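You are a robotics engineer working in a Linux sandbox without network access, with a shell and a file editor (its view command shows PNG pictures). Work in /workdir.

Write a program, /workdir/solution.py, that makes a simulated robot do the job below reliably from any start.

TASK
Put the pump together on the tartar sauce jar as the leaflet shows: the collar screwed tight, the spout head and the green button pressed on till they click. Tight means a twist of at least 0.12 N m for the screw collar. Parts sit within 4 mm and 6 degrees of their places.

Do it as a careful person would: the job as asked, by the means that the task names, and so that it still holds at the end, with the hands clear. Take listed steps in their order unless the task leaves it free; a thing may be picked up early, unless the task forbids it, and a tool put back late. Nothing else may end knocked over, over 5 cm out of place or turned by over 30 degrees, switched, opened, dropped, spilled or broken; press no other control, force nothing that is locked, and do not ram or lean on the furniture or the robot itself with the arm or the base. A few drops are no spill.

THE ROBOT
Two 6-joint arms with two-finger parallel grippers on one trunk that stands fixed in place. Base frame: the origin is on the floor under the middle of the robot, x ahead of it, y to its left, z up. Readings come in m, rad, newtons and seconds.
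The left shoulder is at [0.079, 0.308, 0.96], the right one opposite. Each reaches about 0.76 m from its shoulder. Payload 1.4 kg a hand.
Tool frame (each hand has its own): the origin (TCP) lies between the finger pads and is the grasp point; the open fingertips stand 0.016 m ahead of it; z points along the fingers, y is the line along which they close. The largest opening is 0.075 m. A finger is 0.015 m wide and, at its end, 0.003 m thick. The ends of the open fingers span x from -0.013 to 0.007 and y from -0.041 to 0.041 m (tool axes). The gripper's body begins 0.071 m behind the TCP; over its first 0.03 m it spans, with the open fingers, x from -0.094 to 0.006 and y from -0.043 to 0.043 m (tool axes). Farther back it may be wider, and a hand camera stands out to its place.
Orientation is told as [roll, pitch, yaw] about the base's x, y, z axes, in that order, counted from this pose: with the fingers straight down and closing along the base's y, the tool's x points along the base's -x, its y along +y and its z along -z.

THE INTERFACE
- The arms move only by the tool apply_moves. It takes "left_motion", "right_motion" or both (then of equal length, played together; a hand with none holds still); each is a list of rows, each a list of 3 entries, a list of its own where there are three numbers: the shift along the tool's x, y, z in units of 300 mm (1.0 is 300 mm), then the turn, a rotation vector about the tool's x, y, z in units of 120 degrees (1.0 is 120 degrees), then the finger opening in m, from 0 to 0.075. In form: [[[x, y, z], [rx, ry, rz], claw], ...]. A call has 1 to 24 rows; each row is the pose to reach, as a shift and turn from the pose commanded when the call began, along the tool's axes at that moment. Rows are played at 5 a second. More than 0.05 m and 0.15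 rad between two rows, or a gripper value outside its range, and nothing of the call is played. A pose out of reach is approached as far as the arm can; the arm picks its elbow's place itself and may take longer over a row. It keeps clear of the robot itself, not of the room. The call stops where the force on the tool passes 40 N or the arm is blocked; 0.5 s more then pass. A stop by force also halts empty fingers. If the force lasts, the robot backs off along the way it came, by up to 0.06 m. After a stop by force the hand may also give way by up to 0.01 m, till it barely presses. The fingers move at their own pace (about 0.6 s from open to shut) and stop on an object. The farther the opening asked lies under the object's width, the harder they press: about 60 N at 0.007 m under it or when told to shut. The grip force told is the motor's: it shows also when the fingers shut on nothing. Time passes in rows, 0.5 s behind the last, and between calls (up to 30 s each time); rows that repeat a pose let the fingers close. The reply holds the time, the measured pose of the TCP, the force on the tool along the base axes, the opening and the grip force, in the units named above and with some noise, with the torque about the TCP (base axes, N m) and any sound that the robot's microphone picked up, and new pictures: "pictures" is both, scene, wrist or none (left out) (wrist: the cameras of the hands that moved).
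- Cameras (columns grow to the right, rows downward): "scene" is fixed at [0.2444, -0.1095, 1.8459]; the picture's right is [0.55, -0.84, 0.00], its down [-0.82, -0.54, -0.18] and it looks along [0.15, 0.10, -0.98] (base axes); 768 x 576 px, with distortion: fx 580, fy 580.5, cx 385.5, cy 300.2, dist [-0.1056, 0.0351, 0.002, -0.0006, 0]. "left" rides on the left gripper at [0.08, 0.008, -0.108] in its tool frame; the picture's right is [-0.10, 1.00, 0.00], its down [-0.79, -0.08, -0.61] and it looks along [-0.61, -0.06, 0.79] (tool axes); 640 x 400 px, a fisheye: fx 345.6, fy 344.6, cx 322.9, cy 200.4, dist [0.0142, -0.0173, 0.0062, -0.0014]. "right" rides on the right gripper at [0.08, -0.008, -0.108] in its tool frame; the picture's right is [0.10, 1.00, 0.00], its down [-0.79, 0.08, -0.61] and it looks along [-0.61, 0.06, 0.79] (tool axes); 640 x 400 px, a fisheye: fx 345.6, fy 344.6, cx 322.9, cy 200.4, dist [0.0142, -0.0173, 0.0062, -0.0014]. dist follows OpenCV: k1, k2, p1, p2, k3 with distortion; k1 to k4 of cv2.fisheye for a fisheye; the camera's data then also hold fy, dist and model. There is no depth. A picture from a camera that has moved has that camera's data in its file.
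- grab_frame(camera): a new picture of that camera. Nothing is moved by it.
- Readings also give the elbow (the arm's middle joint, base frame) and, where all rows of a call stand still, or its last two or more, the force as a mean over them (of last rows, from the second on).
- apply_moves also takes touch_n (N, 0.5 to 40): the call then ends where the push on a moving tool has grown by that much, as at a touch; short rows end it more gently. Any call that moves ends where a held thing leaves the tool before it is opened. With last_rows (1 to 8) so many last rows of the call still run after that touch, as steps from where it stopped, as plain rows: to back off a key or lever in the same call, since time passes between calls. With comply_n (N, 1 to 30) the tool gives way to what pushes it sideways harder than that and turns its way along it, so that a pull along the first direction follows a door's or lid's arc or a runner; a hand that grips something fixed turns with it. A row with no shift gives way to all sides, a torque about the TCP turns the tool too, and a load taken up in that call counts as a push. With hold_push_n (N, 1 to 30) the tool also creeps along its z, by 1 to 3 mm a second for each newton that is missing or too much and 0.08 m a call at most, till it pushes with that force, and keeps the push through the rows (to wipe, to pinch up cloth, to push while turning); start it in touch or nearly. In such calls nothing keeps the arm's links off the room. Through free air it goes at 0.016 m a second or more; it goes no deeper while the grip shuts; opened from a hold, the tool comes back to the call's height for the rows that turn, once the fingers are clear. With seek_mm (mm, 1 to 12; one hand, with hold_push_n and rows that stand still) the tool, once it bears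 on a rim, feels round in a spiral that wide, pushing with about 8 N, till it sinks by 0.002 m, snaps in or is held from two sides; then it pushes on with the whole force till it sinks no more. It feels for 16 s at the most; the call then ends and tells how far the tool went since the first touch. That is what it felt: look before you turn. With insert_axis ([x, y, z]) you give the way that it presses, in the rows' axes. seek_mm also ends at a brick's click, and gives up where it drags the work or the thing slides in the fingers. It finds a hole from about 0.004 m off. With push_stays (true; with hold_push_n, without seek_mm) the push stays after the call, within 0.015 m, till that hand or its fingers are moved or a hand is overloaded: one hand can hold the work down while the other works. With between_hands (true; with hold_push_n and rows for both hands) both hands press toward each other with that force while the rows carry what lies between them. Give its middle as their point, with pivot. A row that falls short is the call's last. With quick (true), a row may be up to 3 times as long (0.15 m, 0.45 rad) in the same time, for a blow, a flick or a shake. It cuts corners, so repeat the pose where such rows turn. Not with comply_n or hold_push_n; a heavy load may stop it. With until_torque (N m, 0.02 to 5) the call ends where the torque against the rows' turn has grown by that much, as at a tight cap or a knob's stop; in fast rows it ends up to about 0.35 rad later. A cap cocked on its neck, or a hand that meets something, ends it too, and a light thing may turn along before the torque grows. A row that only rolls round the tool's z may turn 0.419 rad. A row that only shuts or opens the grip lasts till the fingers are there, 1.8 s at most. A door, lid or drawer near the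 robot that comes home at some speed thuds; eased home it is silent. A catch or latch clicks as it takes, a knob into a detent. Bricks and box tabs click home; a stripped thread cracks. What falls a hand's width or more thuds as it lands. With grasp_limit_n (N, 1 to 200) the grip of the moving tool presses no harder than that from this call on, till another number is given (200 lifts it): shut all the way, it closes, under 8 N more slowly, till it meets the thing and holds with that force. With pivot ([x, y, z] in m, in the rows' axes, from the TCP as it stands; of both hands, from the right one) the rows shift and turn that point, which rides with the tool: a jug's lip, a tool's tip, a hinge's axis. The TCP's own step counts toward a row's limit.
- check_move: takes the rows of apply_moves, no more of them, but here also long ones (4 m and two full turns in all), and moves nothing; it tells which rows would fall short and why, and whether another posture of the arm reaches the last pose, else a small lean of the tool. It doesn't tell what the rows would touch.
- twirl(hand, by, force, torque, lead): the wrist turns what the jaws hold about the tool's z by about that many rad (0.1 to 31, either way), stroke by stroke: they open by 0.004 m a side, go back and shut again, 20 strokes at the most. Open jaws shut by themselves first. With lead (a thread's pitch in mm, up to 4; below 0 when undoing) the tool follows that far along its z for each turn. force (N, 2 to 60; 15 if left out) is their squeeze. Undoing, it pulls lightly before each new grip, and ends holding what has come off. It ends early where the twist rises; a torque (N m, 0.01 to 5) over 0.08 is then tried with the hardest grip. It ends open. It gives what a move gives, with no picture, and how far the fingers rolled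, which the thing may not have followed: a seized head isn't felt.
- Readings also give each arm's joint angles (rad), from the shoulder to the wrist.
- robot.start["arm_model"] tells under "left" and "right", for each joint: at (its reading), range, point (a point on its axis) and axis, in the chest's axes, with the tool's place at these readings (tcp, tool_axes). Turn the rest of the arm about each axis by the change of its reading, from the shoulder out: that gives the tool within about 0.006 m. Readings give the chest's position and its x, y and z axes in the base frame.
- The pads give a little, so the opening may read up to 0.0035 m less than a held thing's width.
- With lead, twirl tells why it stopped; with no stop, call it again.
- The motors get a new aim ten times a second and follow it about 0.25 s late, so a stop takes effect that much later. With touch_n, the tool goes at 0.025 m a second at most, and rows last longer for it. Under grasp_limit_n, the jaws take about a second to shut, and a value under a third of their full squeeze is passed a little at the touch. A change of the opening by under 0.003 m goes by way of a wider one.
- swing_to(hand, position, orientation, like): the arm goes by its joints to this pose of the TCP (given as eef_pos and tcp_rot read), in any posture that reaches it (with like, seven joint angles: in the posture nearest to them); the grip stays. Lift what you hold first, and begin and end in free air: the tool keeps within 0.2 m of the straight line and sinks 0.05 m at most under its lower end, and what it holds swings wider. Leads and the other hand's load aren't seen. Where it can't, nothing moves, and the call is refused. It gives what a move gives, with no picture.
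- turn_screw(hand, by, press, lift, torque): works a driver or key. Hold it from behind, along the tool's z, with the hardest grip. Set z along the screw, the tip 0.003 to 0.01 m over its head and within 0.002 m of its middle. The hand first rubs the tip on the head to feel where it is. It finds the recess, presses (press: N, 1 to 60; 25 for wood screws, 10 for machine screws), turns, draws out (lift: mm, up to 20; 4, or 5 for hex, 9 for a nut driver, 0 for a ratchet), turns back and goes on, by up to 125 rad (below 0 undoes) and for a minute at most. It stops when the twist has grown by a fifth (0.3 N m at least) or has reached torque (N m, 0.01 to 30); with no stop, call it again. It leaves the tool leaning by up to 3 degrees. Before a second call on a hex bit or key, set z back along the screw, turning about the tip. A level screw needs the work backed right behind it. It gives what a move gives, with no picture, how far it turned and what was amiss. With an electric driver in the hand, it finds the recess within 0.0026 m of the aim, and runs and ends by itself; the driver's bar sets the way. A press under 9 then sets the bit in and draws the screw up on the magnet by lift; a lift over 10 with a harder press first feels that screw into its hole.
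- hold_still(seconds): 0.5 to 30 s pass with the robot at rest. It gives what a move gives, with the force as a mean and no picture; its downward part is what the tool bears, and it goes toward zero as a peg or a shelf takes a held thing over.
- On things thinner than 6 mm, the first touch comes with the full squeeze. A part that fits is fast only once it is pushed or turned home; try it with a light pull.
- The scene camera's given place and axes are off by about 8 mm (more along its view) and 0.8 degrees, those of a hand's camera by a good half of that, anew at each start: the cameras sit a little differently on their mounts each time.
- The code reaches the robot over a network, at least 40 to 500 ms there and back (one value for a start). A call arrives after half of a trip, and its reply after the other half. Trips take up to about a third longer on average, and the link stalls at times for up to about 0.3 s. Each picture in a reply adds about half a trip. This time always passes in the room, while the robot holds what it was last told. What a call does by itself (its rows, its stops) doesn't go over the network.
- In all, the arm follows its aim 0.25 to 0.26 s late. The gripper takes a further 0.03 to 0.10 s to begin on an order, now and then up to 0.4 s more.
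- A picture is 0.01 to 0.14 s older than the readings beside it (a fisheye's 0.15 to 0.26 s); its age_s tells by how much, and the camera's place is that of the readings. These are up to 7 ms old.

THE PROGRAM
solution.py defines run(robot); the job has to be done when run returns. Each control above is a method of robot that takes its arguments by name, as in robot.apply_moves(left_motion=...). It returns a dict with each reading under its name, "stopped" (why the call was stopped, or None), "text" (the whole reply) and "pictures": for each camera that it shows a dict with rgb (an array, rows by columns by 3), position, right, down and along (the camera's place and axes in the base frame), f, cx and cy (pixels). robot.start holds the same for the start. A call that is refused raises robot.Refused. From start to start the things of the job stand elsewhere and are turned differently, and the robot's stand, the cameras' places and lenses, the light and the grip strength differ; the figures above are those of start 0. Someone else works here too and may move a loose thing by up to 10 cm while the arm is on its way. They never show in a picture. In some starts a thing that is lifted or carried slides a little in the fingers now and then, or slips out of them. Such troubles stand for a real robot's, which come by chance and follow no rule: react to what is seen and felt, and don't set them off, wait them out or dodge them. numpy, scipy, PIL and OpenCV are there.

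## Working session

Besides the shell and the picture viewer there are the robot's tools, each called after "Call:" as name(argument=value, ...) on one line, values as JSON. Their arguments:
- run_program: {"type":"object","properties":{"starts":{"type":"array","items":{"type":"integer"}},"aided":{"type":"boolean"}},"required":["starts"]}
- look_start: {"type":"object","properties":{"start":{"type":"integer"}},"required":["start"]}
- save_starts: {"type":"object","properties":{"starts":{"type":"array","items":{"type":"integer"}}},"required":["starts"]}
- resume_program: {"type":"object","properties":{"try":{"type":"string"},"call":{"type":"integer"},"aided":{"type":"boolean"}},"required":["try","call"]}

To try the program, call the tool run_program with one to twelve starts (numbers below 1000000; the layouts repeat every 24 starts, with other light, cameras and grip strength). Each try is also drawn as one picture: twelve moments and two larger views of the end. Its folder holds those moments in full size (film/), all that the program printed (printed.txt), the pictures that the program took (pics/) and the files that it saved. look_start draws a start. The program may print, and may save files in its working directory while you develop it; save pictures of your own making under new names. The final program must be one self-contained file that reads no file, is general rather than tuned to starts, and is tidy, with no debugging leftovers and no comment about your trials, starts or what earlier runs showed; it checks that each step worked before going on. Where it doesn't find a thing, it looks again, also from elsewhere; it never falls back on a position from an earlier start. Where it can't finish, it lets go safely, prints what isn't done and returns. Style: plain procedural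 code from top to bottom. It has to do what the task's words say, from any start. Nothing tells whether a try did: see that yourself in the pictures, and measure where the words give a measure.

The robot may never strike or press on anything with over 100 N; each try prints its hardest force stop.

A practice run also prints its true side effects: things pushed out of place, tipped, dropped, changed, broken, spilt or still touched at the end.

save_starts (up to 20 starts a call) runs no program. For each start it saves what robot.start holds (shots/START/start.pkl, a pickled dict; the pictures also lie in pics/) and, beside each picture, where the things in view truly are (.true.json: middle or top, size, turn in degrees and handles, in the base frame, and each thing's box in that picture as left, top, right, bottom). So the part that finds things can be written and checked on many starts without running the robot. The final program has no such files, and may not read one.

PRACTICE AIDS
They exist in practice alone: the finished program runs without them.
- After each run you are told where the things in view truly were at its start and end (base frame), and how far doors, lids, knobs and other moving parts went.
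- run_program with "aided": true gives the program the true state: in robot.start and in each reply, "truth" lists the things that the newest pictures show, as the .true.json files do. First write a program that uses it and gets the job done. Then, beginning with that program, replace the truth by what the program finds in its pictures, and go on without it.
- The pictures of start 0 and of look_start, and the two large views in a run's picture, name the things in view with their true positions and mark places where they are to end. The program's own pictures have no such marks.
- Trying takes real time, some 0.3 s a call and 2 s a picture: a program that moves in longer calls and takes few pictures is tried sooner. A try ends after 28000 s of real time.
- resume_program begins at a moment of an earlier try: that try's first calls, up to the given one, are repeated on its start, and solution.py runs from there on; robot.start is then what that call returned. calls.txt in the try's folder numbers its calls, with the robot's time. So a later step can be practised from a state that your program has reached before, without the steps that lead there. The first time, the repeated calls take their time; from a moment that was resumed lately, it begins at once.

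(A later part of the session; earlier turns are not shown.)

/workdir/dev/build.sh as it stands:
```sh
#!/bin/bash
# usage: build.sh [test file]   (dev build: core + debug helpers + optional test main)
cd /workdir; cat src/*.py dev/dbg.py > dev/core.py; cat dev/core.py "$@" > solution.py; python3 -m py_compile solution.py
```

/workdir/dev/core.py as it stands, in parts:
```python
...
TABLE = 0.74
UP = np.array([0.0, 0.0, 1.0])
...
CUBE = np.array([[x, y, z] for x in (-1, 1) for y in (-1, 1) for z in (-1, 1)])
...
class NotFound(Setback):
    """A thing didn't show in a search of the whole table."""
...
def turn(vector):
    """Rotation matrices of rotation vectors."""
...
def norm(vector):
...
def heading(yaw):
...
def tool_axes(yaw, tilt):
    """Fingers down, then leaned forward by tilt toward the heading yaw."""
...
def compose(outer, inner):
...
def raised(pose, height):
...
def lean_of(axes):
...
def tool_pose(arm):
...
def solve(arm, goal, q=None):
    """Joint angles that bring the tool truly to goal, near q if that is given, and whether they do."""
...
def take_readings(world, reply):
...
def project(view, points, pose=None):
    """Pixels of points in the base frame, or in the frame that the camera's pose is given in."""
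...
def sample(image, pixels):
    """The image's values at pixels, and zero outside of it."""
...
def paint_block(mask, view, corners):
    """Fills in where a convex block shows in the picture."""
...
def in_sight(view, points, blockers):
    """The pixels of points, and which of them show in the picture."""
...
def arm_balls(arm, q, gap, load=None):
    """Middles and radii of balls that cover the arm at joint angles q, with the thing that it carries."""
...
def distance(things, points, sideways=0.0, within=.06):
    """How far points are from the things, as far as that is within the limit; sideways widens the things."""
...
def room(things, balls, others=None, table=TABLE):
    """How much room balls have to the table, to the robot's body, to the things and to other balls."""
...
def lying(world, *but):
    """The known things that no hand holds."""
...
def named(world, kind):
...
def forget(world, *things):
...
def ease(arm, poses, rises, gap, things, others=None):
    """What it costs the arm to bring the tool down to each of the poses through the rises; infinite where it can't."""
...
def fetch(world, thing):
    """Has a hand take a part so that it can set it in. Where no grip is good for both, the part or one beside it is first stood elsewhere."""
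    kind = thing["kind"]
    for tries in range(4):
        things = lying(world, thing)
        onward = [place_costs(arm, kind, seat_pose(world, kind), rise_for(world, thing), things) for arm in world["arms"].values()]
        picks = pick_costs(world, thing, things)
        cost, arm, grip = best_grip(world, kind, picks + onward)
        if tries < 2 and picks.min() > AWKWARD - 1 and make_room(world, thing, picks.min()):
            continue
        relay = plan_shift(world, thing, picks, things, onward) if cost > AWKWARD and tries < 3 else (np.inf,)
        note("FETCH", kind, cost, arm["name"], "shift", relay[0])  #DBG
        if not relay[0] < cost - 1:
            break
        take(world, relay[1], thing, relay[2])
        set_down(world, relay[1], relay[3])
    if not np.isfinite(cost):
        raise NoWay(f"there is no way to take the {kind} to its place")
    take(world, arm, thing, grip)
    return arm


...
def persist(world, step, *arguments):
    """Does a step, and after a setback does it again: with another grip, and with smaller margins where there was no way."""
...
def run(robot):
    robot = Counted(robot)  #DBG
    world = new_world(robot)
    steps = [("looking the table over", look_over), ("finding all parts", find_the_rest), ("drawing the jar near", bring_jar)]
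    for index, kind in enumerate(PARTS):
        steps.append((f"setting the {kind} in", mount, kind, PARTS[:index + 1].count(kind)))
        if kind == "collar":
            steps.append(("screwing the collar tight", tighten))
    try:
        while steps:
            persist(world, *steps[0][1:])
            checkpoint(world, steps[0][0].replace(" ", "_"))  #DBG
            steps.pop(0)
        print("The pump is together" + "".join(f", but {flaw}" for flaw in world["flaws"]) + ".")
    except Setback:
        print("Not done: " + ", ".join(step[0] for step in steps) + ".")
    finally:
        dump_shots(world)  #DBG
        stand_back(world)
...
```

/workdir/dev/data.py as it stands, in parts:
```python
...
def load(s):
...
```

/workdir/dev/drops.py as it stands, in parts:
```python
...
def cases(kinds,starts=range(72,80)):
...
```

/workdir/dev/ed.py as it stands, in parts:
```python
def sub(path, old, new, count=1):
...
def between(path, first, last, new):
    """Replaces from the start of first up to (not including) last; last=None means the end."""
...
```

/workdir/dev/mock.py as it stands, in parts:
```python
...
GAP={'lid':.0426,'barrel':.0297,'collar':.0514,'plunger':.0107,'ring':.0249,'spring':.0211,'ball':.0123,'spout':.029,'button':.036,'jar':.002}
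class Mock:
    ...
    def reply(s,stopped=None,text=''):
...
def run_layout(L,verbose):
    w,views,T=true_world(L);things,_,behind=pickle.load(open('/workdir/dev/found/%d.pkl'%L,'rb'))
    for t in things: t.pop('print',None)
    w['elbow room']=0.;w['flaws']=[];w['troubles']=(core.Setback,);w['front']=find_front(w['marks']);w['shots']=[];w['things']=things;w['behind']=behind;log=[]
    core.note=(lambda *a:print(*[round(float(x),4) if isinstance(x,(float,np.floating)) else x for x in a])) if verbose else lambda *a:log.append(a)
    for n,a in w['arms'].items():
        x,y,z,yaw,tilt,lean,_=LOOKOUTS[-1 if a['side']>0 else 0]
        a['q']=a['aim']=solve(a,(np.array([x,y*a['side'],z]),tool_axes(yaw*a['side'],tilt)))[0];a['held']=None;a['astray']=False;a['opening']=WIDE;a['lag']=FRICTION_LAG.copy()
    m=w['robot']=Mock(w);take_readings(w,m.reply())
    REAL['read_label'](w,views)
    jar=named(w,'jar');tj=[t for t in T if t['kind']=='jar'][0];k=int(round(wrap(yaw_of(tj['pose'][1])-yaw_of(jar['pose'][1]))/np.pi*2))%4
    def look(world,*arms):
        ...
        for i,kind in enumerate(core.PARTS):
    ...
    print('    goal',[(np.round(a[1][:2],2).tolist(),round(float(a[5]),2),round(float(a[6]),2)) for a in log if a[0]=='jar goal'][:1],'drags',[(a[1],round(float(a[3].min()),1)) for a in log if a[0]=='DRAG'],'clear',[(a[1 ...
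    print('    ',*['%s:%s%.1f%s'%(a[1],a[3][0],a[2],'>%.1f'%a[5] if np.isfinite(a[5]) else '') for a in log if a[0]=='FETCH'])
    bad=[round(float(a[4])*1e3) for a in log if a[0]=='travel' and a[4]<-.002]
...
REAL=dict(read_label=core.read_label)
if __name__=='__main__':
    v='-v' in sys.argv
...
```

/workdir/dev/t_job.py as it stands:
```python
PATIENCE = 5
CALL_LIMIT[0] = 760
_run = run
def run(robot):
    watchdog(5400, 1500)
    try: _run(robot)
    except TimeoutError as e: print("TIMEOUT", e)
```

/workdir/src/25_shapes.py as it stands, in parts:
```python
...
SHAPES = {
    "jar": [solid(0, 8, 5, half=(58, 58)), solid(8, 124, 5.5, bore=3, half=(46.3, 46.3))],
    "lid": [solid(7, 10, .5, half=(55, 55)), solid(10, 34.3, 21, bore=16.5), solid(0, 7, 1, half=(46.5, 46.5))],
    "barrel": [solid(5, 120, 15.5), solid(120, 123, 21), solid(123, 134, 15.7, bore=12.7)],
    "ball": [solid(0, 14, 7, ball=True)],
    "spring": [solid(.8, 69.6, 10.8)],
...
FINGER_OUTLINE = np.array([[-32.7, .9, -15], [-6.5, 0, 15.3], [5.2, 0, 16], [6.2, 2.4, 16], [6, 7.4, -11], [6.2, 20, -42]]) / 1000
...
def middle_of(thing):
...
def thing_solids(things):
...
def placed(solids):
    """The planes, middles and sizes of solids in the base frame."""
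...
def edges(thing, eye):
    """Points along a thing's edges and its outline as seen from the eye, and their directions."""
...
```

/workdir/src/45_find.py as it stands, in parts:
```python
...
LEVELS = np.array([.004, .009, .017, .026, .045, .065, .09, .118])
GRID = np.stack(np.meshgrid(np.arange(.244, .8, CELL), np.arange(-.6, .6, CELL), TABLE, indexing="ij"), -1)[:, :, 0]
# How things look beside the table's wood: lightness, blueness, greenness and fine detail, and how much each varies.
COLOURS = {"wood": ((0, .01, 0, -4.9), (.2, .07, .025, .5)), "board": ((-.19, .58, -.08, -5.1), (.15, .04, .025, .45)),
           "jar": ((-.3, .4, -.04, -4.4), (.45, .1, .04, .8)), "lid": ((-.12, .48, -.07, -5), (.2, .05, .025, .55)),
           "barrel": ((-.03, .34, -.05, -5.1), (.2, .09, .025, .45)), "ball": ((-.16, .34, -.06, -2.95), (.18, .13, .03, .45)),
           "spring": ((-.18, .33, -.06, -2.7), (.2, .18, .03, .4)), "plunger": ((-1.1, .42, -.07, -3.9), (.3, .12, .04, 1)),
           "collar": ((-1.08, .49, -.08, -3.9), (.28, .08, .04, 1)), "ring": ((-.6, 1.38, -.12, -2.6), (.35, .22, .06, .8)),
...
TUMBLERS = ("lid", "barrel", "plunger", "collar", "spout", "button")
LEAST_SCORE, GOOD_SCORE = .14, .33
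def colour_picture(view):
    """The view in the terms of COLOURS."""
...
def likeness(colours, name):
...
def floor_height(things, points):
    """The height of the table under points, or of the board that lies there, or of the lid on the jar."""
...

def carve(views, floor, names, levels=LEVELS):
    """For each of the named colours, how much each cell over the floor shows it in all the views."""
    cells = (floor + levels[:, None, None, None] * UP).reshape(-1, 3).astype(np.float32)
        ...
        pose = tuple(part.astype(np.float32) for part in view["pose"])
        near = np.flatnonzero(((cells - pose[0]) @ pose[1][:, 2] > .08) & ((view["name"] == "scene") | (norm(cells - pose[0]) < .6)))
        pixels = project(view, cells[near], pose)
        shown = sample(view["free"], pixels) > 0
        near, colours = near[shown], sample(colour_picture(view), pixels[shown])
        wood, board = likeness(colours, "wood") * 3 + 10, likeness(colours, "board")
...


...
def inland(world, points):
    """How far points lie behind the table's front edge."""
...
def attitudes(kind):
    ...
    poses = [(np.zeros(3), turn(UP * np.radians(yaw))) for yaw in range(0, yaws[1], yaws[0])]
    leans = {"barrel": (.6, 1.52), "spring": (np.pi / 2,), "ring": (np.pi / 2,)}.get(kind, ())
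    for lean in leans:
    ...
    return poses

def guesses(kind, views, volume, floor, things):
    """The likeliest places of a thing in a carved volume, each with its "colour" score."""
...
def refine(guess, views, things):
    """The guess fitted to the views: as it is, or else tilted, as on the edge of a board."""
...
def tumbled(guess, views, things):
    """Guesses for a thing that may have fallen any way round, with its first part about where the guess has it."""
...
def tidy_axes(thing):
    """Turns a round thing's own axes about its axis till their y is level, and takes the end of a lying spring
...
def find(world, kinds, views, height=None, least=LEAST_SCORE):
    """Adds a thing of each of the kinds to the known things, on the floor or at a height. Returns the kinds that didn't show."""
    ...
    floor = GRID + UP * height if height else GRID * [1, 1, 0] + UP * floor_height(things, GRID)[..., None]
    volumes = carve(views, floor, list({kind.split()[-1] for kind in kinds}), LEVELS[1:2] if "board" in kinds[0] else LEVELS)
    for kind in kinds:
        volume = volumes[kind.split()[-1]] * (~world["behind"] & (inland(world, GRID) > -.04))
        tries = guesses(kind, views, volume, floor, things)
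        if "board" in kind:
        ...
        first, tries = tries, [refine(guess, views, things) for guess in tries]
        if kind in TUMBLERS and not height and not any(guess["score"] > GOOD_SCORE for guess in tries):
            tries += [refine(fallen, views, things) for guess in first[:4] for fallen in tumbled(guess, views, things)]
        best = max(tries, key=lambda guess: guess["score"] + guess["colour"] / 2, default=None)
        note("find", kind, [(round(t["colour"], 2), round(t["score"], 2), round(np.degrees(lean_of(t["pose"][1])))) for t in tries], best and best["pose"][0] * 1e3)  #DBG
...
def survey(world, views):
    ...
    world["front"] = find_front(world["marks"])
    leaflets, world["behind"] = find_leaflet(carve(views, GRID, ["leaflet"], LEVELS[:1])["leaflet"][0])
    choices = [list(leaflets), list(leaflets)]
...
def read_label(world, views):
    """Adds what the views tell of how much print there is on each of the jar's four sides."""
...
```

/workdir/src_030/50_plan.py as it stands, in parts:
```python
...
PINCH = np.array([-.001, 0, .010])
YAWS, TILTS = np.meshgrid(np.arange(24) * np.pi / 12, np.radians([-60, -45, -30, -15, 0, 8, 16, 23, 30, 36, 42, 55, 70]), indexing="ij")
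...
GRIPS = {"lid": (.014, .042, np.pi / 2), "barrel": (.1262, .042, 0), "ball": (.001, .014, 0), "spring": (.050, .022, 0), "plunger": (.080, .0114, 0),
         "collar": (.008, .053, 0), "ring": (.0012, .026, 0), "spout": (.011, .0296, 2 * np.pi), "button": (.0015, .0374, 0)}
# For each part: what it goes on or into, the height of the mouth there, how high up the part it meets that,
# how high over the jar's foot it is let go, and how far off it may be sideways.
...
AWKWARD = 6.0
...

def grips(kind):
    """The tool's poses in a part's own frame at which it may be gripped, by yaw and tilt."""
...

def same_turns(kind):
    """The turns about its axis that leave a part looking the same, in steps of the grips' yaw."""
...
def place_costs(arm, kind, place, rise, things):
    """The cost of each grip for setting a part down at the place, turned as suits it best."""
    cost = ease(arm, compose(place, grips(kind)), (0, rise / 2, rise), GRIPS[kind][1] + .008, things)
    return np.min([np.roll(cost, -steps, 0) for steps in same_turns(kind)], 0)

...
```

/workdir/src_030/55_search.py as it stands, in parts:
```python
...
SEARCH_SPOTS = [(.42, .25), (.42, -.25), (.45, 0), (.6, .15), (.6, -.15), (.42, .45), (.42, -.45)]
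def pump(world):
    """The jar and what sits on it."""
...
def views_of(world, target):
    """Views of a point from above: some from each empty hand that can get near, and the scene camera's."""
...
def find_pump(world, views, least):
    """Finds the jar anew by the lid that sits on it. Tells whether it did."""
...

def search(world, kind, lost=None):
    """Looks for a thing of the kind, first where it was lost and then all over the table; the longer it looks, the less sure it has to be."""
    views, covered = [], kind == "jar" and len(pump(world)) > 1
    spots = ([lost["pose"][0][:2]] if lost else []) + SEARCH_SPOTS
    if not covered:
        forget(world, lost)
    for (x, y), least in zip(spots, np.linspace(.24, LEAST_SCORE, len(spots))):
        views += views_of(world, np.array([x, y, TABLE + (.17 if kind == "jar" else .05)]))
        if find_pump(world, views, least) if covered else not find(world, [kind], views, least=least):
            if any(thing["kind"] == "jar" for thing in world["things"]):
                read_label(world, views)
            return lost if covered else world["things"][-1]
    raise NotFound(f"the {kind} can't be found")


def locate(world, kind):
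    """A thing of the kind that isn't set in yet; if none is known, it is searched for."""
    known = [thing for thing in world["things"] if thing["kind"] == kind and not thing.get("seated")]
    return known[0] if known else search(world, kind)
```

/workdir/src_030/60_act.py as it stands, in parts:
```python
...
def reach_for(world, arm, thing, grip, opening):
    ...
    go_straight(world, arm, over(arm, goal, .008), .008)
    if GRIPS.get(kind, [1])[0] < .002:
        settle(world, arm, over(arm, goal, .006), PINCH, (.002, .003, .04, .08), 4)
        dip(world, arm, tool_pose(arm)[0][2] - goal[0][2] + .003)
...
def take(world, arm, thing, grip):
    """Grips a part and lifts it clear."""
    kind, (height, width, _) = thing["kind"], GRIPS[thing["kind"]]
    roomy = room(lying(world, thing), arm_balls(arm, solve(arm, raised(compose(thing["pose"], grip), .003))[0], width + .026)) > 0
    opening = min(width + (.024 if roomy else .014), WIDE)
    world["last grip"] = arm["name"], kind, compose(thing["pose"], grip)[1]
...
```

```bash
cd /workdir/dev; cat > s3.py <<'E'
from drops import *
gt=pickle.load(open('gt.pkl','rb'));core.note=lambda *a:None
for s,w,c in cases(['plunger']):
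    if (s,'plunger') in gt: g=dict(kind='plunger',pose=gt[s,'plunger'])
    else: find(w,['plunger'],c['views']);g=w['things'].pop()
    m=middle_of(g);print(s)
    for v in c['views']:
        P=m+CUBE*.004;px,sh=in_sight(v,P,placed(thing_solids(c['things'])+v['solids']));col=sample(colour_picture(v),px)
        own=likeness(col,'plunger');print('   ',v['name'],sh.sum(),(sample(v['free'],px)>0).sum(),col.mean(0),(own/(own+likeness(col,'wood')*3+10+likeness(col,'board'))).mean().round(2))
E
timeout 300 python3 s3.py
```

```text
72
    right 8 8 [-1.24  0.51 -0.08 -4.29] 0.94
    right 8 8 [-1.06  0.42 -0.08 -4.04] 0.76
    left 8 8 [-1.01  0.4  -0.09 -3.48] 0.91
    left 0 8 [-0.32  0.38 -0.03 -5.23] 0.33
    scene 8 8 [-1.    0.48 -0.08 -2.61] 0.9
73
    right 8 8 [-1.28  0.27 -0.06 -3.76] 0.74
    right 8 8 [-1.34  0.22 -0.02 -3.72] 0.48
    left 8 8 [-1.17  0.18 -0.05 -3.46] 0.66
    left 8 8 [-1.1   0.27 -0.07 -3.58] 0.69
    scene 8 8 [-0.68  0.2  -0.04 -2.42] 0.51
74
    right 8 8 [-1.51  0.45 -0.09 -4.57] 0.89
    right 8 8 [-1.29  0.49 -0.08 -4.42] 0.93
    left 2 8 [-0.82  0.48 -0.08 -4.98] 0.68
    left 8 8 [-1.46  0.5  -0.1  -4.55] 0.9
    scene 8 8 [-1.11  0.54 -0.08 -2.5 ] 0.9
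75
    right 8 8 [-1.53  0.27 -0.06 -3.95] 0.67
    right 8 8 [-1.4   0.32 -0.07 -3.65] 0.81
    left 8 8 [-1.34  0.27 -0.07 -3.52] 0.65
    left 8 8 [-1.28  0.33 -0.07 -3.67] 0.77
    scene 8 8 [-0.66  0.29 -0.05 -2.62] 0.63
76
    right 8 8 [-1.04  0.53 -0.09 -3.21] 0.81
    right 0 0 [0. 0. 0. 0.] 0.0
    left 8 8 [-1.1   0.52 -0.08 -3.6 ] 0.92
    left 8 8 [-1.18  0.48 -0.07 -3.66] 0.92
    scene 8 8 [-0.94  0.55 -0.09 -2.58] 0.86
77
    right 8 8 [-1.26  0.47 -0.08 -3.89] 0.82
    right 8 8 [-1.17  0.53 -0.07 -4.13] 0.84
    left 0 8 [-0.63  0.33 -0.05 -4.57] 0.81
    left 8 8 [-1.14  0.48 -0.09 -4.09] 0.93
    scene 8 8 [-0.87  0.53 -0.08 -3.  ] 0.81
78
    right 1 8 [-0.    0.46 -0.07 -4.83] 0.02
    right 8 8 [-1.19  0.34 -0.07 -3.91] 0.76
    left 8 8 [-0.84  0.45 -0.09 -3.74] 0.85
    left 8 8 [-0.75  0.41 -0.08 -3.85] 0.78
    scene 8 8 [-0.93  0.36 -0.06 -2.21] 0.82
79
    right 0 0 [0. 0. 0. 0.] 0.0
    right 8 8 [-1.26  0.52 -0.06 -4.13] 0.93
    left 8 8 [-0.99  0.53 -0.09 -3.77] 0.82
    left 8 8 [-1.04  0.52 -0.09 -3.79] 0.9
    scene 8 8 [-0.85  0.58 -0.08 -2.42] 0.75
```

```bash
cd /workdir; python3 - <<'E'
import sys;sys.path.insert(0,'/workdir/dev')
from ed import *
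F='45_find.py'
sub(F,'''def carve(views, floor, names, levels=LEVELS):
    """For each of the named colours, how much each cell over the floor shows it in all the views."""''','''def sight_range(view, things):
    """How far the view reaches at each pixel before the robot or one of the things is in the way."""
    far = view["free"] * np.float32(2 if view["name"] == "scene" else .6)
    for part, (position, axes) in thing_solids([thing for thing in things if thing["kind"] in TUMBLERS + ("jar",)]):
        points, mask = position + part["points"] @ axes.T, np.zeros(far.shape, np.uint8)
        if ((points - view["pose"][0]) @ view["pose"][1][:, 2] > 0).all():
            paint_block(mask, view, points[::3])
            far[mask > 0] = np.minimum(far[mask > 0], norm(points.mean(0) - view["pose"][0]))
    return far


def carve(views, floor, names, things, levels=LEVELS):
    """For each of the named colours, how much each cell over the floor shows it in all the views."""''')
sub(F,'''        near = np.flatnonzero(((cells - pose[0]) @ pose[1][:, 2] > .08) & ((view["name"] == "scene") | (norm(cells - pose[0]) < .6)))
        pixels = project(view, cells[near], pose)
        shown = sample(view["free"], pixels) > 0
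''','''        far, away = sight_range(view, things), norm(cells - pose[0])
        near = np.flatnonzero(((cells - pose[0]) @ pose[1][:, 2] > .08) & (away < far.max()))
        pixels = project(view, cells[near], pose)
        shown = sample(far, pixels) > away[near]
''')
sub(F,'for kind in kinds}), LEVELS[1:2]','for kind in kinds}), things, LEVELS[1:2]')
sub(F,'carve(views, GRID, ["leaflet"], LEVELS[:1])','carve(views, GRID, ["leaflet"], [], LEVELS[:1])')
sub(F,'tries = guesses(kind, views, volume, floor, things)','tries = guesses(kind, views, volume[:3] if kind == "plunger" else volume, floor, things)')
sub(F,'''not any(guess["score"] > GOOD_SCORE for guess in tries):
            tries += [refine(fallen, views, things) for guess in first[:4] for fallen in tumbled(guess, views, things)]
''','''not any(guess["score"] > GOOD_SCORE and lean_of(guess["pose"][1]) < .1 for guess in tries):
            fallen = [refine(other, views, things) for guess in first[:6] for other in tumbled(guess, views, things)]
            tries += [guess for guess in fallen if guess["score"] > .85 * GOOD_SCORE]
''')
sub(F,'"ring": (np.pi / 2,)}','"ring": (np.pi / 2,), "collar": (np.pi / 2,)}')
sub(F,'"plunger": ((-1.1, .42, -.07, -3.9), (.3, .12, .04, 1))','"plunger": ((-1.15, .42, -.07, -3.6), (.3, .12, .03, .9))')
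sub(F,'# How things look beside the table\'s wood: lightness, blueness, greenness and fine detail, and how much each varies.','# How things look beside the table\'s wood: lightness, blueness, greenness and fine detail, and how much each varies.\n# The plunger is known by its dark piston.')
between('55_search.py','def search(world','def locate','''def search(world, kind, lost=None):
    """Looks for a thing of the kind, first where it was lost and then all over the table.

    What shows only from afar is looked at again from near by. The longer it looks, the less sure it has to be.
    """
    views, covered = [], kind == "jar" and len(pump(world)) > 1
    spots = ([lost["pose"][0][:2]] if lost else []) + SEARCH_SPOTS
    if not covered:
        forget(world, lost)
    for count, least in enumerate(np.linspace(.26, LEAST_SCORE, len(spots) + 1), 1):
        views += views_of(world, np.r_[spots[(count - 1) % len(spots)], TABLE + (.17 if kind == "jar" else .05)])
        if not (find_pump(world, views, least) if covered else not find(world, [kind], views, least=least)):
            continue
        thing = lost if covered else world["things"][-1]
        if covered or count > len(SEARCH_SPOTS) or norm(spots[:count] - middle_of(thing)[:2]).min() < .11:
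            if any(other["kind"] == "jar" for other in world["things"]):
                read_label(world, views)
            return thing
        forget(world, thing)
        spots.insert(count, middle_of(thing)[:2])
    raise NotFound(f"the {kind} can't be found")


''')
E
dev/build.sh dev/t_job.py; cd dev; timeout 500 python3 dr2.py spout,collar,lid > /tmp/o2.txt & cd /workdir/dev; timeout 500 python3 dr2.py plunger,barrel; wait; cat /tmp/o2.txt; ls /workdir/dev/*.py | tr '\n' ' '; grep -l "found/" *.py
```

```text
72 plunger 94 (array([ 0., -0., -0.]), 0) 44:45@94 44:13@0 30:10@0 1.1s
73 plunger 0 (array([0., 0., 0.]), 0) 28:46@0 20:10@0 30:8@0 0.4s
73 barrel 87 (array([-4.,  0., -0.]), 0) 37:35@87 37:32@95 44:29@2 43:16@0 39:14@0 4.3s
74 plunger 105 (array([-0., -0., -0.]), 0) 30:40@105 30:12@0 27:10@0 1.0s
75 plunger 0 (array([0., 0., 0.]), 0) 38:51@0 30:7@0 0.3s
76 plunger 94 (array([ 0., -0., -0.]), 0) 42:42@94 42:32@85 42:11@0 30:7@0 1.1s
77 plunger 92 (array([-0., -0.,  0.]), 0) 43:45@89 43:13@0 30:13@0 1.1s
78 plunger 94 (array([-0.,  0., -0.]), 0) 36:47@94 30:19@0 36:14@0 32:12@0 25:6@0 1.5s
78 barrel 85 (array([-0., -0.,  0.]), 0) 33:40@84 33:38@81 34:29@164 33:16@0 31:16@0 4.8s
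79 plunger 94 (array([ 0., -0., -0.]), 0) 35:38@96 38:15@0 30:12@1 35:11@0 1.4s
72 spout 93 (array([ 0., -0., -0.]), 0) 35:39@93 35:10@2 1.1s
73 collar 180 (array([-0.,  0.,  0.]), 180) 90:44@0 0.7s
74 spout 93 (array([-0.,  0.,  0.]), 0) 44:40@94 44:29@154 44:28@135 44:20@6 32:16@10 1.8s
76 spout 141 (array([-0.,  0.,  0.]), 0) 39:49@140 39:31@36 39:22@6 34:13@2 2.1s
76 collar 90 (array([-0.,  0.,  0.]), 0) 25:59@92 24:59@92 25:45@89 24:45@89 24:44@89 3.2s
78 lid 26 (array([ 0.,  0., -0.]), 0) 32:43@26 31:19@4 32:13@0 41:12@2 35:11@4 4.1s
79 lid 180 (array([0., 0., 0.]), 0) 45:59@180 34:59@180 45:36@157 45:22@0 34:21@3 1.5s
/workdir/dev/a1.py /workdir/dev/a1b.py /workdir/dev/a1c.py /workdir/dev/a2.py /workdir/dev/a3.py /workdir/dev/a4.py /workdir/dev/a5.py /workdir/dev/a6.py /workdir/dev/a7.py /workdir/dev/a8.py /workdir/dev/a9.py /workdir/dev/b1.py /workdir/dev/b2.py /workdir/dev/b3.py /workdir/dev/b4.py /workdir/dev/cam.py /workdir/dev/col.py /workdir/dev/core.py /workdir/dev/data.py /workdir/dev/dbg.py /workdir/dev/dims.py /workdir/dev/dr2.py /workdir/dev/drops.py /workdir/dev/ed.py /workdir/dev/edge.py /workdir/dev/explore1.py /workdir/dev/explore2.py /workdir/dev/explore3.py /workdir/dev/f1.py /workdir/dev/f2.py /workdir/dev/fine.py /workdir/dev/fingers.py /workdir/dev/fingers2.py /workdir/dev/fitcal.py /workdir/dev/g1.py /workdir/dev/g2.py /workdir/dev/gt.py /workdir/dev/k1.py /workdir/dev/kin.py /workdir/dev/lag.py /workdir/dev/lay.py /workdir/dev/ld.py /workdir/dev/leaf.py /workdir/dev/lg.py /workdir/dev/m19.py /workdir/dev/mkworld.py /workdir/dev/mock.py /workdir/dev/nud.py /workdir/dev/ov.py /workdir/dev/s1.py /workdir/dev/s2.py /workdir/dev/s3.py /workdir/dev/sfm.py /workdir/dev/sheet.py /workdir/dev/shots.py /workdir/dev/sp.py /workdir/dev/t1.py /workdir/dev/t2.py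 /workdir/dev/t3.py /workdir/dev/t53.py /workdir/dev/t_drop.py /workdir/dev/t_e1.py /workdir/dev/t_e2.py /workdir/dev/t_e3.py /workdir/dev/t_e4.py /workdir/dev/t_e5.py /workdir/dev/t_e6.py /workdir/dev/t_e7.py /workdir/dev/t_e8.py /workdir/dev/t_j.py /workdir/dev/t_job.py /workdir/dev/t_m1.py /workdir/dev/t_plan.py /workdir/dev/t_survey.py /workdir/dev/tau.py /workdir/dev/tr.py /workdir/dev/vc.py /workdir/dev/vw.py a1b.py
a1c.py
a8.py
f2.py
mock.py
```

```bash
cd /workdir/dev; cat f2.py; cat a1c.py
```

```text
from data import *
import time,sys,core
ORDER=["pump board","spout board","leaflet","jar","lid","ring","ring","button","spout","spring","barrel","plunger","collar","ball"]
for s in map(int,sys.argv[1:]):
    w,views,T=true_world(s);t0=time.time();log=[];core.note=lambda *a:log.append(a)
    survey(w,views);miss=14-len(w['things']);out=[str([(l['pose'][0][:2],round(np.degrees(yaw_of(l['pose'][1])))) for l in w['things'][:1]])];TT={KIND[t['name']]:t['tilt'] for t in layout(s) if t['name'] in KIND}
    for g in w['things']:
        tt=[t for t in T if t['kind']==g['kind']]
        if not tt: continue
        t=min(tt,key=lambda t:norm(middle_of(t)-middle_of(g)));d=norm(middle_of(t)-middle_of(g))*1e3
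        a=np.degrees(np.arccos(min(abs(t['pose'][1][:,2]@g['pose'][1][:,2]),1)));y=np.degrees(wrap(yaw_of(t['pose'][1])-yaw_of(g['pose'][1]),np.pi/2 if g['kind'] in('jar','lid') else 2*np.pi))*(g['kind'] in UNROUND)
        if d>1.5 or a>3.5 or abs(y)>1.5 or g['score']<.25: out.append('%s %.2f d%.1f a%.0f(%.0f) y%.0f'%(g['kind'],g['score'],d,a,np.degrees(lean_of(g['pose'][1])),y))
    jar=named(w,'jar');read_label(w,views);k=int(round(wrap(yaw_of([t for t in T if t['kind']=='jar'][0]['pose'][1])-yaw_of(jar['pose'][1]))/np.pi*2))%4
    print(s,'%.0fs'%(time.time()-t0),miss,*out,flush=True)
    pickle.dump((w['things'],log,w['behind']),open('/workdir/dev/found/%d.pkl'%s,'wb'))
from data import *
import core,sys
core.note=lambda *a:None
L=int(sys.argv[1]);kind=sys.argv[2];gone=sys.argv[3].split(',')
w,views,T=true_world(L);things,_,behind=pickle.load(open('/workdir/dev/found/%d.pkl'%L,'rb'))
for t in things: print(t['kind'],np.round(t['pose'][0],3),round(np.degrees(yaw_of(t['pose'][1]))),round(np.degrees(lean_of(t['pose'][1]))))
w['things']=[t for t in things if t['kind'] not in gone]
t=max([t for t in things if t['kind']==kind],key=lambda t:t['pose'][0][0])
for a in w['arms'].values():
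    poses=compose(t['pose'],grips(kind));ok=np.isfinite(grip_costs(kind))
    for rise in (0,lift_height(t)):
        q,r=solve(a,raised(poses,rise));free=room(lying(w),arm_balls(a,q,GRIPS[kind][1]+.014))
        reach=norm(true_pose(a,q)[0]-raised(poses,rise)[0])<.001
        print(a['name'],'rise',rise)
        for k in range(4,YAWS.shape[1]):
            row=[f'{np.degrees(YAWS[y,k]):.0f}:{q[y,k,2]:.2f}/{free[y,k]*1e3:.0f}' for y in range(24) if reach[y,k] and ok[y,k]]
            if row: print('   tilt',round(np.degrees(TILTS[0,k])),*row)
```

```bash
cd /workdir; python3 - <<'E'
import sys;sys.path.insert(0,'/workdir/dev')
from ed import *
F='45_find.py'
sub(F,'''            tries += [guess for guess in fallen if guess["score"] > .85 * GOOD_SCORE]
''','''            tries += [guess for guess in fallen if guess["score"] > max(.28, *(other["score"] + .03 for other in tries))]
''')
E
dev/build.sh dev/t_job.py; cd dev; cp -r found found_030; export OMP_NUM_THREADS=1 OPENBLAS_NUM_THREADS=1; timeout 550 python3 f2.py $(seq 0 11) > /tmp/o1.txt & cd /workdir/dev; export OMP_NUM_THREADS=1 OPENBLAS_NUM_THREADS=1; timeout 550 python3 f2.py $(seq 12 23) > /tmp/o2.txt; wait; cat /tmp/o1.txt /tmp/o2.txt | sed 's/\[(array([^)]*), -\?[0-9]*)\]//'
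```

```text
0 14s 0  spout 0.46 d3.0 a2(0) y0 spring 0.52 d1.6 a0(0) y0
1 9s 0 
2 10s 0  ball 0.39 d1.8 a0(0) y0
3 11s 0 
4 11s 0  ball 0.40 d4.8 a0(0) y0
5 11s 0  ball 0.36 d2.2 a0(0) y0
6 12s 0 
7 12s 0 
8 11s 0 
9 10s 1  ball 0.38 d1.6 a0(0) y-0
10 11s 0 
11 10s 0  ball 0.20 d1.4 a0(0) y0
12 10s 0 
13 10s 0  ball 0.33 d6.0 a0(0) y-0
14 10s 0  spout 0.37 d1.6 a3(0) y-1
15 12s 0  spring 0.54 d1.5 a5(5) y0 ball 0.42 d1.9 a0(0) y0
16 11s 0  plunger 0.31 d1.9 a0(0) y-0 ball 0.43 d2.6 a0(0) y-0
17 11s 0 
18 10s 0  spout 0.38 d2.2 a2(0) y0 spring 0.49 d4.3 a9(86) y-0
19 10s 0 
20 10s 0 
21 10s 0  ball 0.44 d4.2 a0(0) y0
22 9s 0  spout 0.38 d2.8 a0(4) y0
23 10s 0  spring 0.44 d2.7 a0(0) y-0
```

```bash
cd /workdir/dev; python3 - <<'E'
import pickle
from core import *
for L in range(24):
    a=pickle.load(open(f'found_030/{L}.pkl','rb'));b=pickle.load(open(f'found/{L}.pkl','rb'))
    if len(a[0])!=14 or len(b[0])!=14: print(L,[t['kind'] for t in a[0]],[t['kind'] for t in b[0]])
    for s,t in zip(a[0],b[0]):
        if s['kind']==t['kind'] and norm(middle_of(s)-middle_of(t))>.001: print(L,s['kind'],(middle_of(s)-middle_of(t))*1e3,s['score'],t['score'])
    print(L,[ (round(float(c),2),round(float(s),2)) for l in b[1] if l[1]=='plunger' for c,s,_ in l[2]],end=';')
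E
```

```text
0 spring [ 1.39 -0.3  -0.27] 0.52099427878466 0.5189037496245268
0 [(0.33, 0.09), (0.25, 0.09), (0.24, 0.1), (0.24, 0.13), (0.3, 0.52)];1 [(0.38, 0.13), (0.3, 0.51)];2 [(0.43, 0.11), (0.41, 0.15), (0.3, 0.51)];3 spring [ 0.84 -0.7   0.09] 0.43233088641423206 0.47602914777081407
3 [(0.39, 0.11), (0.35, 0.09), (0.34, 0.07), (0.29, 0.07), (0.3, 0.48)];4 [(0.42, 0.1), (0.37, 0.07), (0.35, 0.08), (0.3, 0.5)];5 [(0.47, 0.09), (0.46, 0.17), (0.4, 0.09), (0.3, 0.49)];6 [(0.36, 0.11), (0.29, 0.08), (0.25, 0.08), (0.3, 0.46)];7 spring [ 0.45 -1.23  0.05] 0.4487434379777876 0.47618682206171636
7 [(0.49, 0.1), (0.36, 0.09), (0.3, 0.43)];8 [(0.39, 0.06), (0.38, 0.11), (0.33, 0.11), (0.28, 0.07), (0.3, 0.46)];9 ['pump board', 'spout board', 'jar', 'lid', 'ring', 'ring', 'button', 'spout', 'spring', 'barrel', 'plunger', 'collar', 'ball'] ['pump board', 'spout board', 'jar', 'lid', 'ring', 'ring', 'button', 'spout', 'spring', 'barrel', 'plunger', 'collar', 'ball']
9 [(0.31, 0.1), (0.3, 0.07), (0.27, 0.06), (0.3, 0.52)];10 [(0.31, 0.08), (0.23, 0.11), (0.3, 0.51)];11 spring [ 1.   -0.76  0.2 ] 0.35410455346269804 0.3973640241142902
11 [(0.36, 0.09), (0.34, 0.07), (0.31, 0.08), (0.3, 0.42)];12 [(0.41, 0.12), (0.3, 0.52)];13 [(0.35, 0.12), (0.31, 0.06), (0.28, 0.07), (0.27, 0.1), (0.3, 0.51)];14 spring [ 0.73 -0.92 -0.22] 0.39580104839883423 0.4641612514137131
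14 [(0.32, 0.1), (0.29, 0.15), (0.25, 0.12), (0.3, 0.5)];15 spring [-0.46 -0.57  1.11] 0.4342525808638444 0.5380530068837439
15 [(0.42, 0.06), (0.39, 0.11), (0.37, 0.1), (0.3, 0.07), (0.3, 0.5)];16 spring [ 0.23 -0.97 -0.12] 0.5500217471891571 0.5030606519914658
16 [(0.34, 0.08), (0.3, 0.31)];17 spring [-0.14  1.11 -0.27] 0.5483941406396412 0.4925773564648285
17 [(0.37, 0.08), (0.36, 0.1), (0.3, 0.05), (0.3, 0.47)];18 spring [ 1.4   2.18 -1.42] 0.4376761711959116 0.4874723282536349
18 [(0.42, 0.12), (0.37, 0.09), (0.31, 0.1), (0.3, 0.49)];19 [(0.41, 0.1), (0.4, 0.08), (0.3, 0.5)];20 [(0.43, 0.13), (0.4, 0.1), (0.3, 0.51)];21 spring [0.28 1.09 0.29] 0.4768417485522726 0.4943677230896216
21 [(0.42, 0.1), (0.38, 0.11), (0.34, 0.06), (0.3, 0.5)];22 spring [ 0.61 -0.98 -0.15] 0.5253517329783469 0.43509686049072444
22 [(0.38, 0.09), (0.3, 0.49)];23 spring [ 2.57 -0.49 -0.62] 0.4947425122444789 0.4350576192297368
23 [(0.29, 0.14), (0.28, 0.06), (0.27, 0.08), (0.3, 0.51)];
```

```bash
cd /workdir; for d in runs/030_* runs/022_*; do echo -n "$(basename $d) "; for k in lid barrel spring plunger collar; do echo -n "| $k $(grep -B3 "^FETCH $k" $d/notes.txt | grep "^grip $k" | tail -1 | sed 's/.*\] \[//; s/\]//; s/  */ /g' | awk '{print $2}') x$(grep -c "^dipped $k" $d/notes.txt) r$(grep -c "RUBBED $k" $d/notes.txt) "; done; echo; done
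```

```text
030_start60 | lid 8. x1 r0 | barrel 30. x1 r0 | spring 23. x1 r1 | plunger 36. x1 r0 | collar 36. x1 r0 
030_start61 | lid 16. x1 r0 | barrel 30. x2 r1 | spring 16. x2 r1 | plunger 30. x1 r0 | collar 36. x1 r0 
030_start62 | lid 36. x2 r1 | barrel 30. x1 r0 | spring 23. x1 r0 | plunger 23. x1 r0 | collar 23. x1 r0 
030_start63 | lid 23. x1 r0 | barrel 30. x2 r1 | spring 16. x1 r0 | plunger 30. x1 r0 | collar 23. x1 r0 
030_start64 | lid 23. x2 r1 | barrel 42. x1 r0 | spring 23. x1 r0 | plunger 23. x1 r1 | collar 23. x1 r0 
030_start65 | lid 8. x1 r0 | barrel 36. x3 r2 | spring  x0 r0 | plunger  x0 r0 | collar  x0 r0 
030_start66 | lid 16. x3 r2 | barrel 30. x2 r1 | spring 23. x2 r1 | plunger 30. x1 r0 | collar 23. x1 r0 
030_start67 | lid 8. x1 r0 | barrel 30. x1 r0 | spring 23. x2 r1 | plunger 42. x1 r0 | collar 42. x1 r0 
030_start68 | lid 16. x2 r1 | barrel 30. x1 r0 | spring 23. x1 r0 | plunger 36. x0 r0 | collar  x0 r0 
030_start69 | lid 8. x1 r0 | barrel 30. x1 r0 | spring 23. x1 r0 | plunger 30. x1 r0 | collar 30. x1 r0 
030_start70 | lid 16. x2 r2 | barrel 36. x1 r1 | spring 23. x1 r0 | plunger 30. x1 r0 | collar 30. x1 r0 
030_start71 | lid 30. x1 r1 | barrel 30. x1 r0 | spring 36. x1 r0 | plunger 23. x1 r0 | collar 23. x1 r0 
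022_start48 | lid 23. x6 r0 | barrel 23. x1 r0 | spring  x0 r0 | plunger  x0 r0 | collar  x0 r0 
022_start49 | lid 23. x1 r0 | barrel 30. x1 r0 | spring 23. x1 r0 | plunger 23. x1 r0 | collar 23. x1 r0 
022_start50 | lid 8. x1 r0 | barrel 30. x1 r0 | spring 23. x1 r0 | plunger 42. x1 r0 | collar 23. x1 r0 
022_start51 | lid 30. x1 r0 | barrel 30. x1 r0 | spring 23. x1 r0 | plunger 36. x1 r0 | collar 30. x1 r0 
022_start52 | lid 23. x1 r0 | barrel 23. x1 r0 | spring 16. x1 r0 | plunger 42. x1 r0 | collar  x0 r0 
022_start53 | lid 16. x1 r0 | barrel 30. x0 r0 | spring  x0 r0 | plunger  x0 r0 | collar  x0 r0 
022_start54 | lid 30. x1 r0 | barrel 23. x2 r0 | spring 16. x2 r0 | plunger  x0 r0 | collar  x0 r0 
022_start55 | lid 8. x1 r0 | barrel 30. x1 r0 | spring 16. x2 r0 | plunger 36. x1 r0 | collar 42. x1 r0 
022_start56 | lid 8. x1 r0 | barrel 36. x1 r0 | spring 23. x1 r0 | plunger 23. x1 r0 | collar 42. x1 r0 
022_start57 | lid  x0 r0 | barrel  x0 r0 | spring  x0 r0 | plunger  x0 r0 | collar  x0 r0 
022_start58 | lid 30. x1 r0 | barrel 23. x1 r0 | spring 16. x1 r0 | plunger 36. x1 r0 | collar 42. x1 r0 
022_start59 | lid 8. x1 r0 | barrel 30. x1 r0 | spring 23. x1 r0 | plunger 36. x1 r0 | collar 36. x1 r0 
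```

```bash
cd /workdir; python3 - <<'E'
import sys;sys.path.insert(0,'/workdir/dev')
from ed import *
F='50_plan.py'
between(F,'def grips(kind)','def same_turns','''def by_stem(kind):
    """Which grips take the spout head by its stem: those across its tube, as it needs when it lies on its side."""
    return (np.abs(np.sin(YAWS)) > .9) & (kind == "spout")


def grips(kind):
    """The tool's poses in a part's own frame at which it may be gripped, by yaw and tilt.

    From the side the fingers reach less far round the plunger's rod, so that they can take it off the table.
    """
    axes = tool_axes(YAWS, TILTS)
    height = np.where(by_stem(kind), STEM[0], GRIPS[kind][0]) + .006 * np.cos(TILTS) + .007 * np.abs(np.sin(TILTS))
    short = .0035 * np.sign(TILTS) * (np.abs(TILTS) > .75) * (kind == "plunger")
    return UP * height[..., None] - heading(YAWS) * short[..., None] - axes @ PINCH, axes


def grip_costs(kind):
    """What speaks against each grip on the part itself; the spout's tube has to lie between the fingers, or else under them."""
    crosswise = np.abs(np.sin(YAWS)) * (kind == "spout")
    return 2 * (TILTS - .15) ** 2 + np.select([by_stem(kind), crosswise < np.where(np.cos(YAWS) > 0, .55, .3)], [3, 2 * crosswise], np.inf)


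''')
sub(F,'# For each part: what it goes on or into','STEM = .0305, .0096\n# For each part: what it goes on or into')
sub(F,'''    """The cost of each grip for setting a part down at the place, turned as suits it best."""
    cost = ease(arm, compose(place, grips(kind)), (0, rise / 2, rise), GRIPS[kind][1] + .008, things)
''','''    """The cost of each grip for setting a part in at the place, turned as suits it best; a hand that lies flat sees little of the pump."""
    cost = ease(arm, compose(place, grips(kind)), (0, rise / 2, rise), GRIPS[kind][1] + .008, things)
    cost += 2 * AWKWARD * (by_stem(kind) | (TILTS > .9) & (kind != "spring"))
''')
F='60_act.py'
sub(F,'''    kind, (height, width, _) = thing["kind"], GRIPS[thing["kind"]]
    roomy = room(lying(world, thing), arm_balls(arm, solve(arm, raised(compose(thing["pose"], grip), .003))[0], width + .026)) > 0
''','''    kind = thing["kind"]
    height, width = STEM if kind == "spout" and abs(grip[1][0, 1]) > .9 else GRIPS[kind][:2]
    roomy = room(lying(world, thing), arm_balls(arm, solve(arm, raised(compose(thing["pose"], grip), .003))[0], width + .026)) > 0
''')
sub(F,'''    if GRIPS.get(kind, [1])[0] < .002:
''','''    tips = goal[0] + FINGER_OUTLINE[1:3] @ goal[1].T
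    if (tips[:, 2] - floor_height(lying(world), tips)).min() < .0035:
''')
E
dev/build.sh dev/t_job.py; cd dev; cat > mc.py <<'E'
from mock import *
import mock
def setup(w,verbose):
    log=[]
    w['elbow room']=0.;w['troubles']=(core.Setback,);w['shots']=[]
    core.note=(lambda *a:(log.append(a),print(*[round(float(x),4) if isinstance(x,(float,np.floating)) else x for x in a]))) if verbose else lambda *a:log.append(a)
    m=w['robot']=Mock(w);take_readings(w,m.reply())
    def look(world,*arms):
        return [dict(name=a['name'],pose=compose(tool_pose(a),a['camera']),ties=50) for a in arms]
    def fit(things,*a,**k):
        for t in things: t.update(score=.3,seen=100)
    def locate(world,kind):
        t=[t for t in world['things'] if t['kind']==kind and not t.get('seated')][0];t['lost']=False;return t
    def search(world,kind,lost=None): lost['lost']=False;return lost
    core.look,core.fit,core.read_label,core.locate,core.search=look,fit,lambda *a:None,locate,search
    return log
def fallen(w,t,rng,upright):
    k=t['kind'];jar=named(w,'jar');others=lying(w,t)
    for _ in range(200):
        f=rng.uniform(.1,.9);p=t['pose'][0]*(1-f)+jar['pose'][0]*f+rng.normal(size=3)*.04
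        lean={'barrel':1.52,'spring':np.pi/2,'plunger':1.635,'collar':np.pi/2,'ring':np.pi/2}.get(k,0)*(not upright)
        R=turn(UP*rng.uniform(0,7))@(turn([0,-.1,0])@turn([rng.choice([-1,1])*1.62,0,0]) if k=='spout' and not upright else turn([0,lean,0]))
        g=dict(t,pose=(p-R@SHAPES[k][0]['middle'],R));P=edges(g,UP*9)[0];fl=floor_height(others,P)
        g['pose']=raised(g['pose'],fl.max()-P[:,2].min()+.0005);P=edges(g,UP*9)[0]
        if k=='ball': g['pose']=np.r_[p[:2],fl.max()],np.eye(3);P=edges(g,UP*9)[0]
        if np.ptp(fl)==0 and fl.max()<.75 and distance([o for o in others if 'board' not in o['kind']],P).min()>.001 and distance(others,P+UP*.002).min()>0 and inland(w,P).min()>0:
            t['pose']=g['pose'];tidy_axes(t);return
if __name__=='__main__':
  v='-v' in sys.argv;up='-u' in sys.argv;args=[a for a in sys.argv[1:] if a[0]!='-']
  for kind in args[0].split(','):
    before={'lid':'drawing','barrel':'the_lid_in','ball':'the_barrel_in','spring':'the_ball_in','plunger':'the_spring_in','collar':'the_plunger_in','ring':'screwing','spout':'the_ring_in','button':'the_spout_in'}[kind]
    for n in map(int,args[1:]):
        s=60+n%12;fs=sorted(glob.glob(f'/workdir/runs/030_start{s}/cp*{before}*.pkl'))
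        if not fs: continue
        w=pickle.load(open(fs[-1],'rb'));log=setup(w,v);t=core.locate(w,kind);fallen(w,t,np.random.default_rng(n),up);p=middle_of(t)[:2].copy();ax=np.degrees(np.arctan2(*t['pose'][1][1::-1,2]))
        mock.GAP['spout']=.029
        if kind=='spout':
            tk=core.__dict__.setdefault('_take',core.take)
            def take(world,arm,thing,grip): mock.GAP['spout']=.008 if abs(grip[1][0,1])>.9 else .029;tk(world,arm,thing,grip)
            core.take=take
        t0=time.process_time();ok='OK';import io,contextlib
        try:
            with contextlib.redirect_stdout(sys.stdout if v else io.StringIO()): core.persist(w,core.mount,kind,1)
        except core.Setback as e: ok='FAIL'
        except Exception: ok='CRASH';traceback.print_exc()
        print(kind,n,ok,p,'ax %.0f'%ax,'jar %.0f'%(norm(p-named(w,'jar')['pose'][0][:2])*1e3),*['%s%.1f%s'%(a[3][0],a[2],'>%.1f'%a[5] if np.isfinite(a[5]) else '') for a in log if a[0]=='FETCH'],*[a[1] for a in log if a[0]=='CLEAR'],*{str(a[1])[-28:] for a in log if a[0]=='SETBACK'},'%.0fs'%(time.process_time()-t0),flush=True)
E
timeout 500 python3 mc.py plunger,barrel $(seq 0 11) > /tmp/o1.txt 2>&1 & cd /workdir/dev; timeout 500 python3 mc.py spout,spring $(seq 0 11) >/tmp/o2.txt 2>&1; wait; cat /tmp/o1.txt /tmp/o2.txt
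```

```text
plunger 0 FAIL [0.52 0.11] ax -26 jar 84 linf linf linf linf linf ake the plunger to its place 7s
plunger 1 FAIL [ 0.48 -0.06] ax 11 jar 109 linf linf linf linf linf ake the plunger to its place 6s
plunger 2 FAIL [ 0.55 -0.2 ] ax 42 jar 130 linf linf linf linf linf ake the plunger to its place 7s
plunger 3 OK [ 0.49 -0.09] ax 79 jar 141 l18.7>7.0 l1.1 4s
plunger 4 OK [ 0.5  -0.24] ax -92 jar 196 r5.6 1s
plunger 6 FAIL [ 0.51 -0.04] ax -19 jar 105 linf linf linf linf linf ake the plunger to its place 6s
plunger 7 FAIL [ 0.54 -0.1 ] ax 14 jar 211 linf linf linf linf linf ake the plunger to its place 7s
plunger 8 FAIL [ 0.48 -0.1 ] ax 7 jar 133 linf linf linf linf linf ake the plunger to its place 8s
plunger 9 FAIL [ 0.53 -0.08] ax 34 jar 139 linf linf linf linf linf ake the plunger to its place 8s
plunger 10 FAIL [ 0.53 -0.13] ax 24 jar 190 linf linf linf linf linf ake the plunger to its place 7s
plunger 11 FAIL [ 0.6  -0.14] ax 59 jar 173 linf linf linf linf linf ake the plunger to its place 6s
barrel 0 FAIL [0.41 0.29] ax 170 jar 232 linf linf linf linf linf take the barrel to its place 4s
barrel 1 FAIL [0.42 0.12] ax 7 jar 90 linf linf linf linf linf take the barrel to its place 5s
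barrel 2 FAIL [ 0.38 -0.  ] ax 170 jar 132 linf linf linf linf linf take the barrel to its place 6s
barrel 3 OK [0.45 0.27] ax 177 jar 256 l5.3 0s
barrel 4 OK [0.46 0.19] ax -142 jar 248 l2.0 l3.5 he fingers missed the barrel 2s
barrel 5 FAIL [0.57 0.04] ax -39 jar 155 linf linf linf linf linf take the barrel to its place 4s
barrel 6 FAIL [0.39 0.18] ax -9 jar 189 linf linf linf linf linf take the barrel to its place 4s
barrel 7 OK [0.42 0.29] ax 107 jar 198 l4.6 1s
barrel 8 FAIL [0.36 0.14] ax -168 jar 147 linf linf linf linf linf take the barrel to its place 5s
barrel 9 FAIL [0.44 0.2 ] ax -39 jar 188 linf linf linf linf linf take the barrel to its place 4s
barrel 10 FAIL [0.58 0.08] ax 24 jar 171 linf linf linf linf linf take the barrel to its place 5s
barrel 11 FAIL [ 0.34 -0.  ] ax -72 jar 125 linf linf linf linf linf take the barrel to its place 5s
spout 0 OK [ 0.45 -0.14] ax -69 jar 202 linf>7.2 r1.9 2s
spout 1 OK [ 0.38 -0.21] ax -158 jar 243 linf>20.0 r1.7 2s
spout 2 FAIL [ 0.35 -0.4 ] ax 151 jar 309 linf linf linf linf linf  take the spout to its place 8s
spout 3 OK [ 0.34 -0.09] ax -81 jar 132 linf>8.6 r1.5 2s
spout 4 FAIL [ 0.46 -0.24] ax 59 jar 182 linf linf linf linf linf  take the spout to its place 7s
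spout 6 FAIL [ 0.38 -0.16] ax 110 jar 162 he jar's label can't be seen 8s
spout 7 FAIL [ 0.71 -0.21] ax 32 jar 397 linf linf linf linf linf  take the spout to its place 7s
spout 9 FAIL [ 0.42 -0.08] ax 105 jar 101 linf linf linf linf linf  take the spout to its place 8s
spout 10 FAIL [ 0.47 -0.12] ax 61 jar 148 linf linf linf linf linf  take the spout to its place 7s
spout 11 OK [ 0.52 -0.31] ax 149 jar 260 linf>8.0 r1.8 2s
spring 0 OK [0.4  0.23] ax 146 jar 173 l4.9 0s
spring 1 FAIL [0.51 0.08] ax -114 jar 106 linf linf linf linf linf take the spring to its place 6s
spring 2 OK [0.33 0.01] ax 61 jar 168 l3.5 0s
spring 3 FAIL [0.47 0.09] ax 116 jar 88 linf linf linf linf linf take the spring to its place 6s
spring 4 OK [0.3 0. ] ax 64 jar 158 l2.7 2s
spring 6 FAIL [0.34 0.1 ] ax 161 jar 125 linf linf linf linf linf take the spring to its place 6s
spring 7 OK [0.35 0.06] ax -143 jar 113 l4.0 1s
spring 8 FAIL [0.32 0.01] ax -141 jar 134 linf linf linf linf linf take the spring to its place 10s
spring 9 OK [0.5 0.2] ax 91 jar 199 l2.6 1s
spring 10 FAIL [0.32 0.08] ax -130 jar 118 linf linf linf linf linf take the spring to its place 7s
spring 11 OK [0.55 0.35] ax -121 jar 420 l4.3 0s
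```

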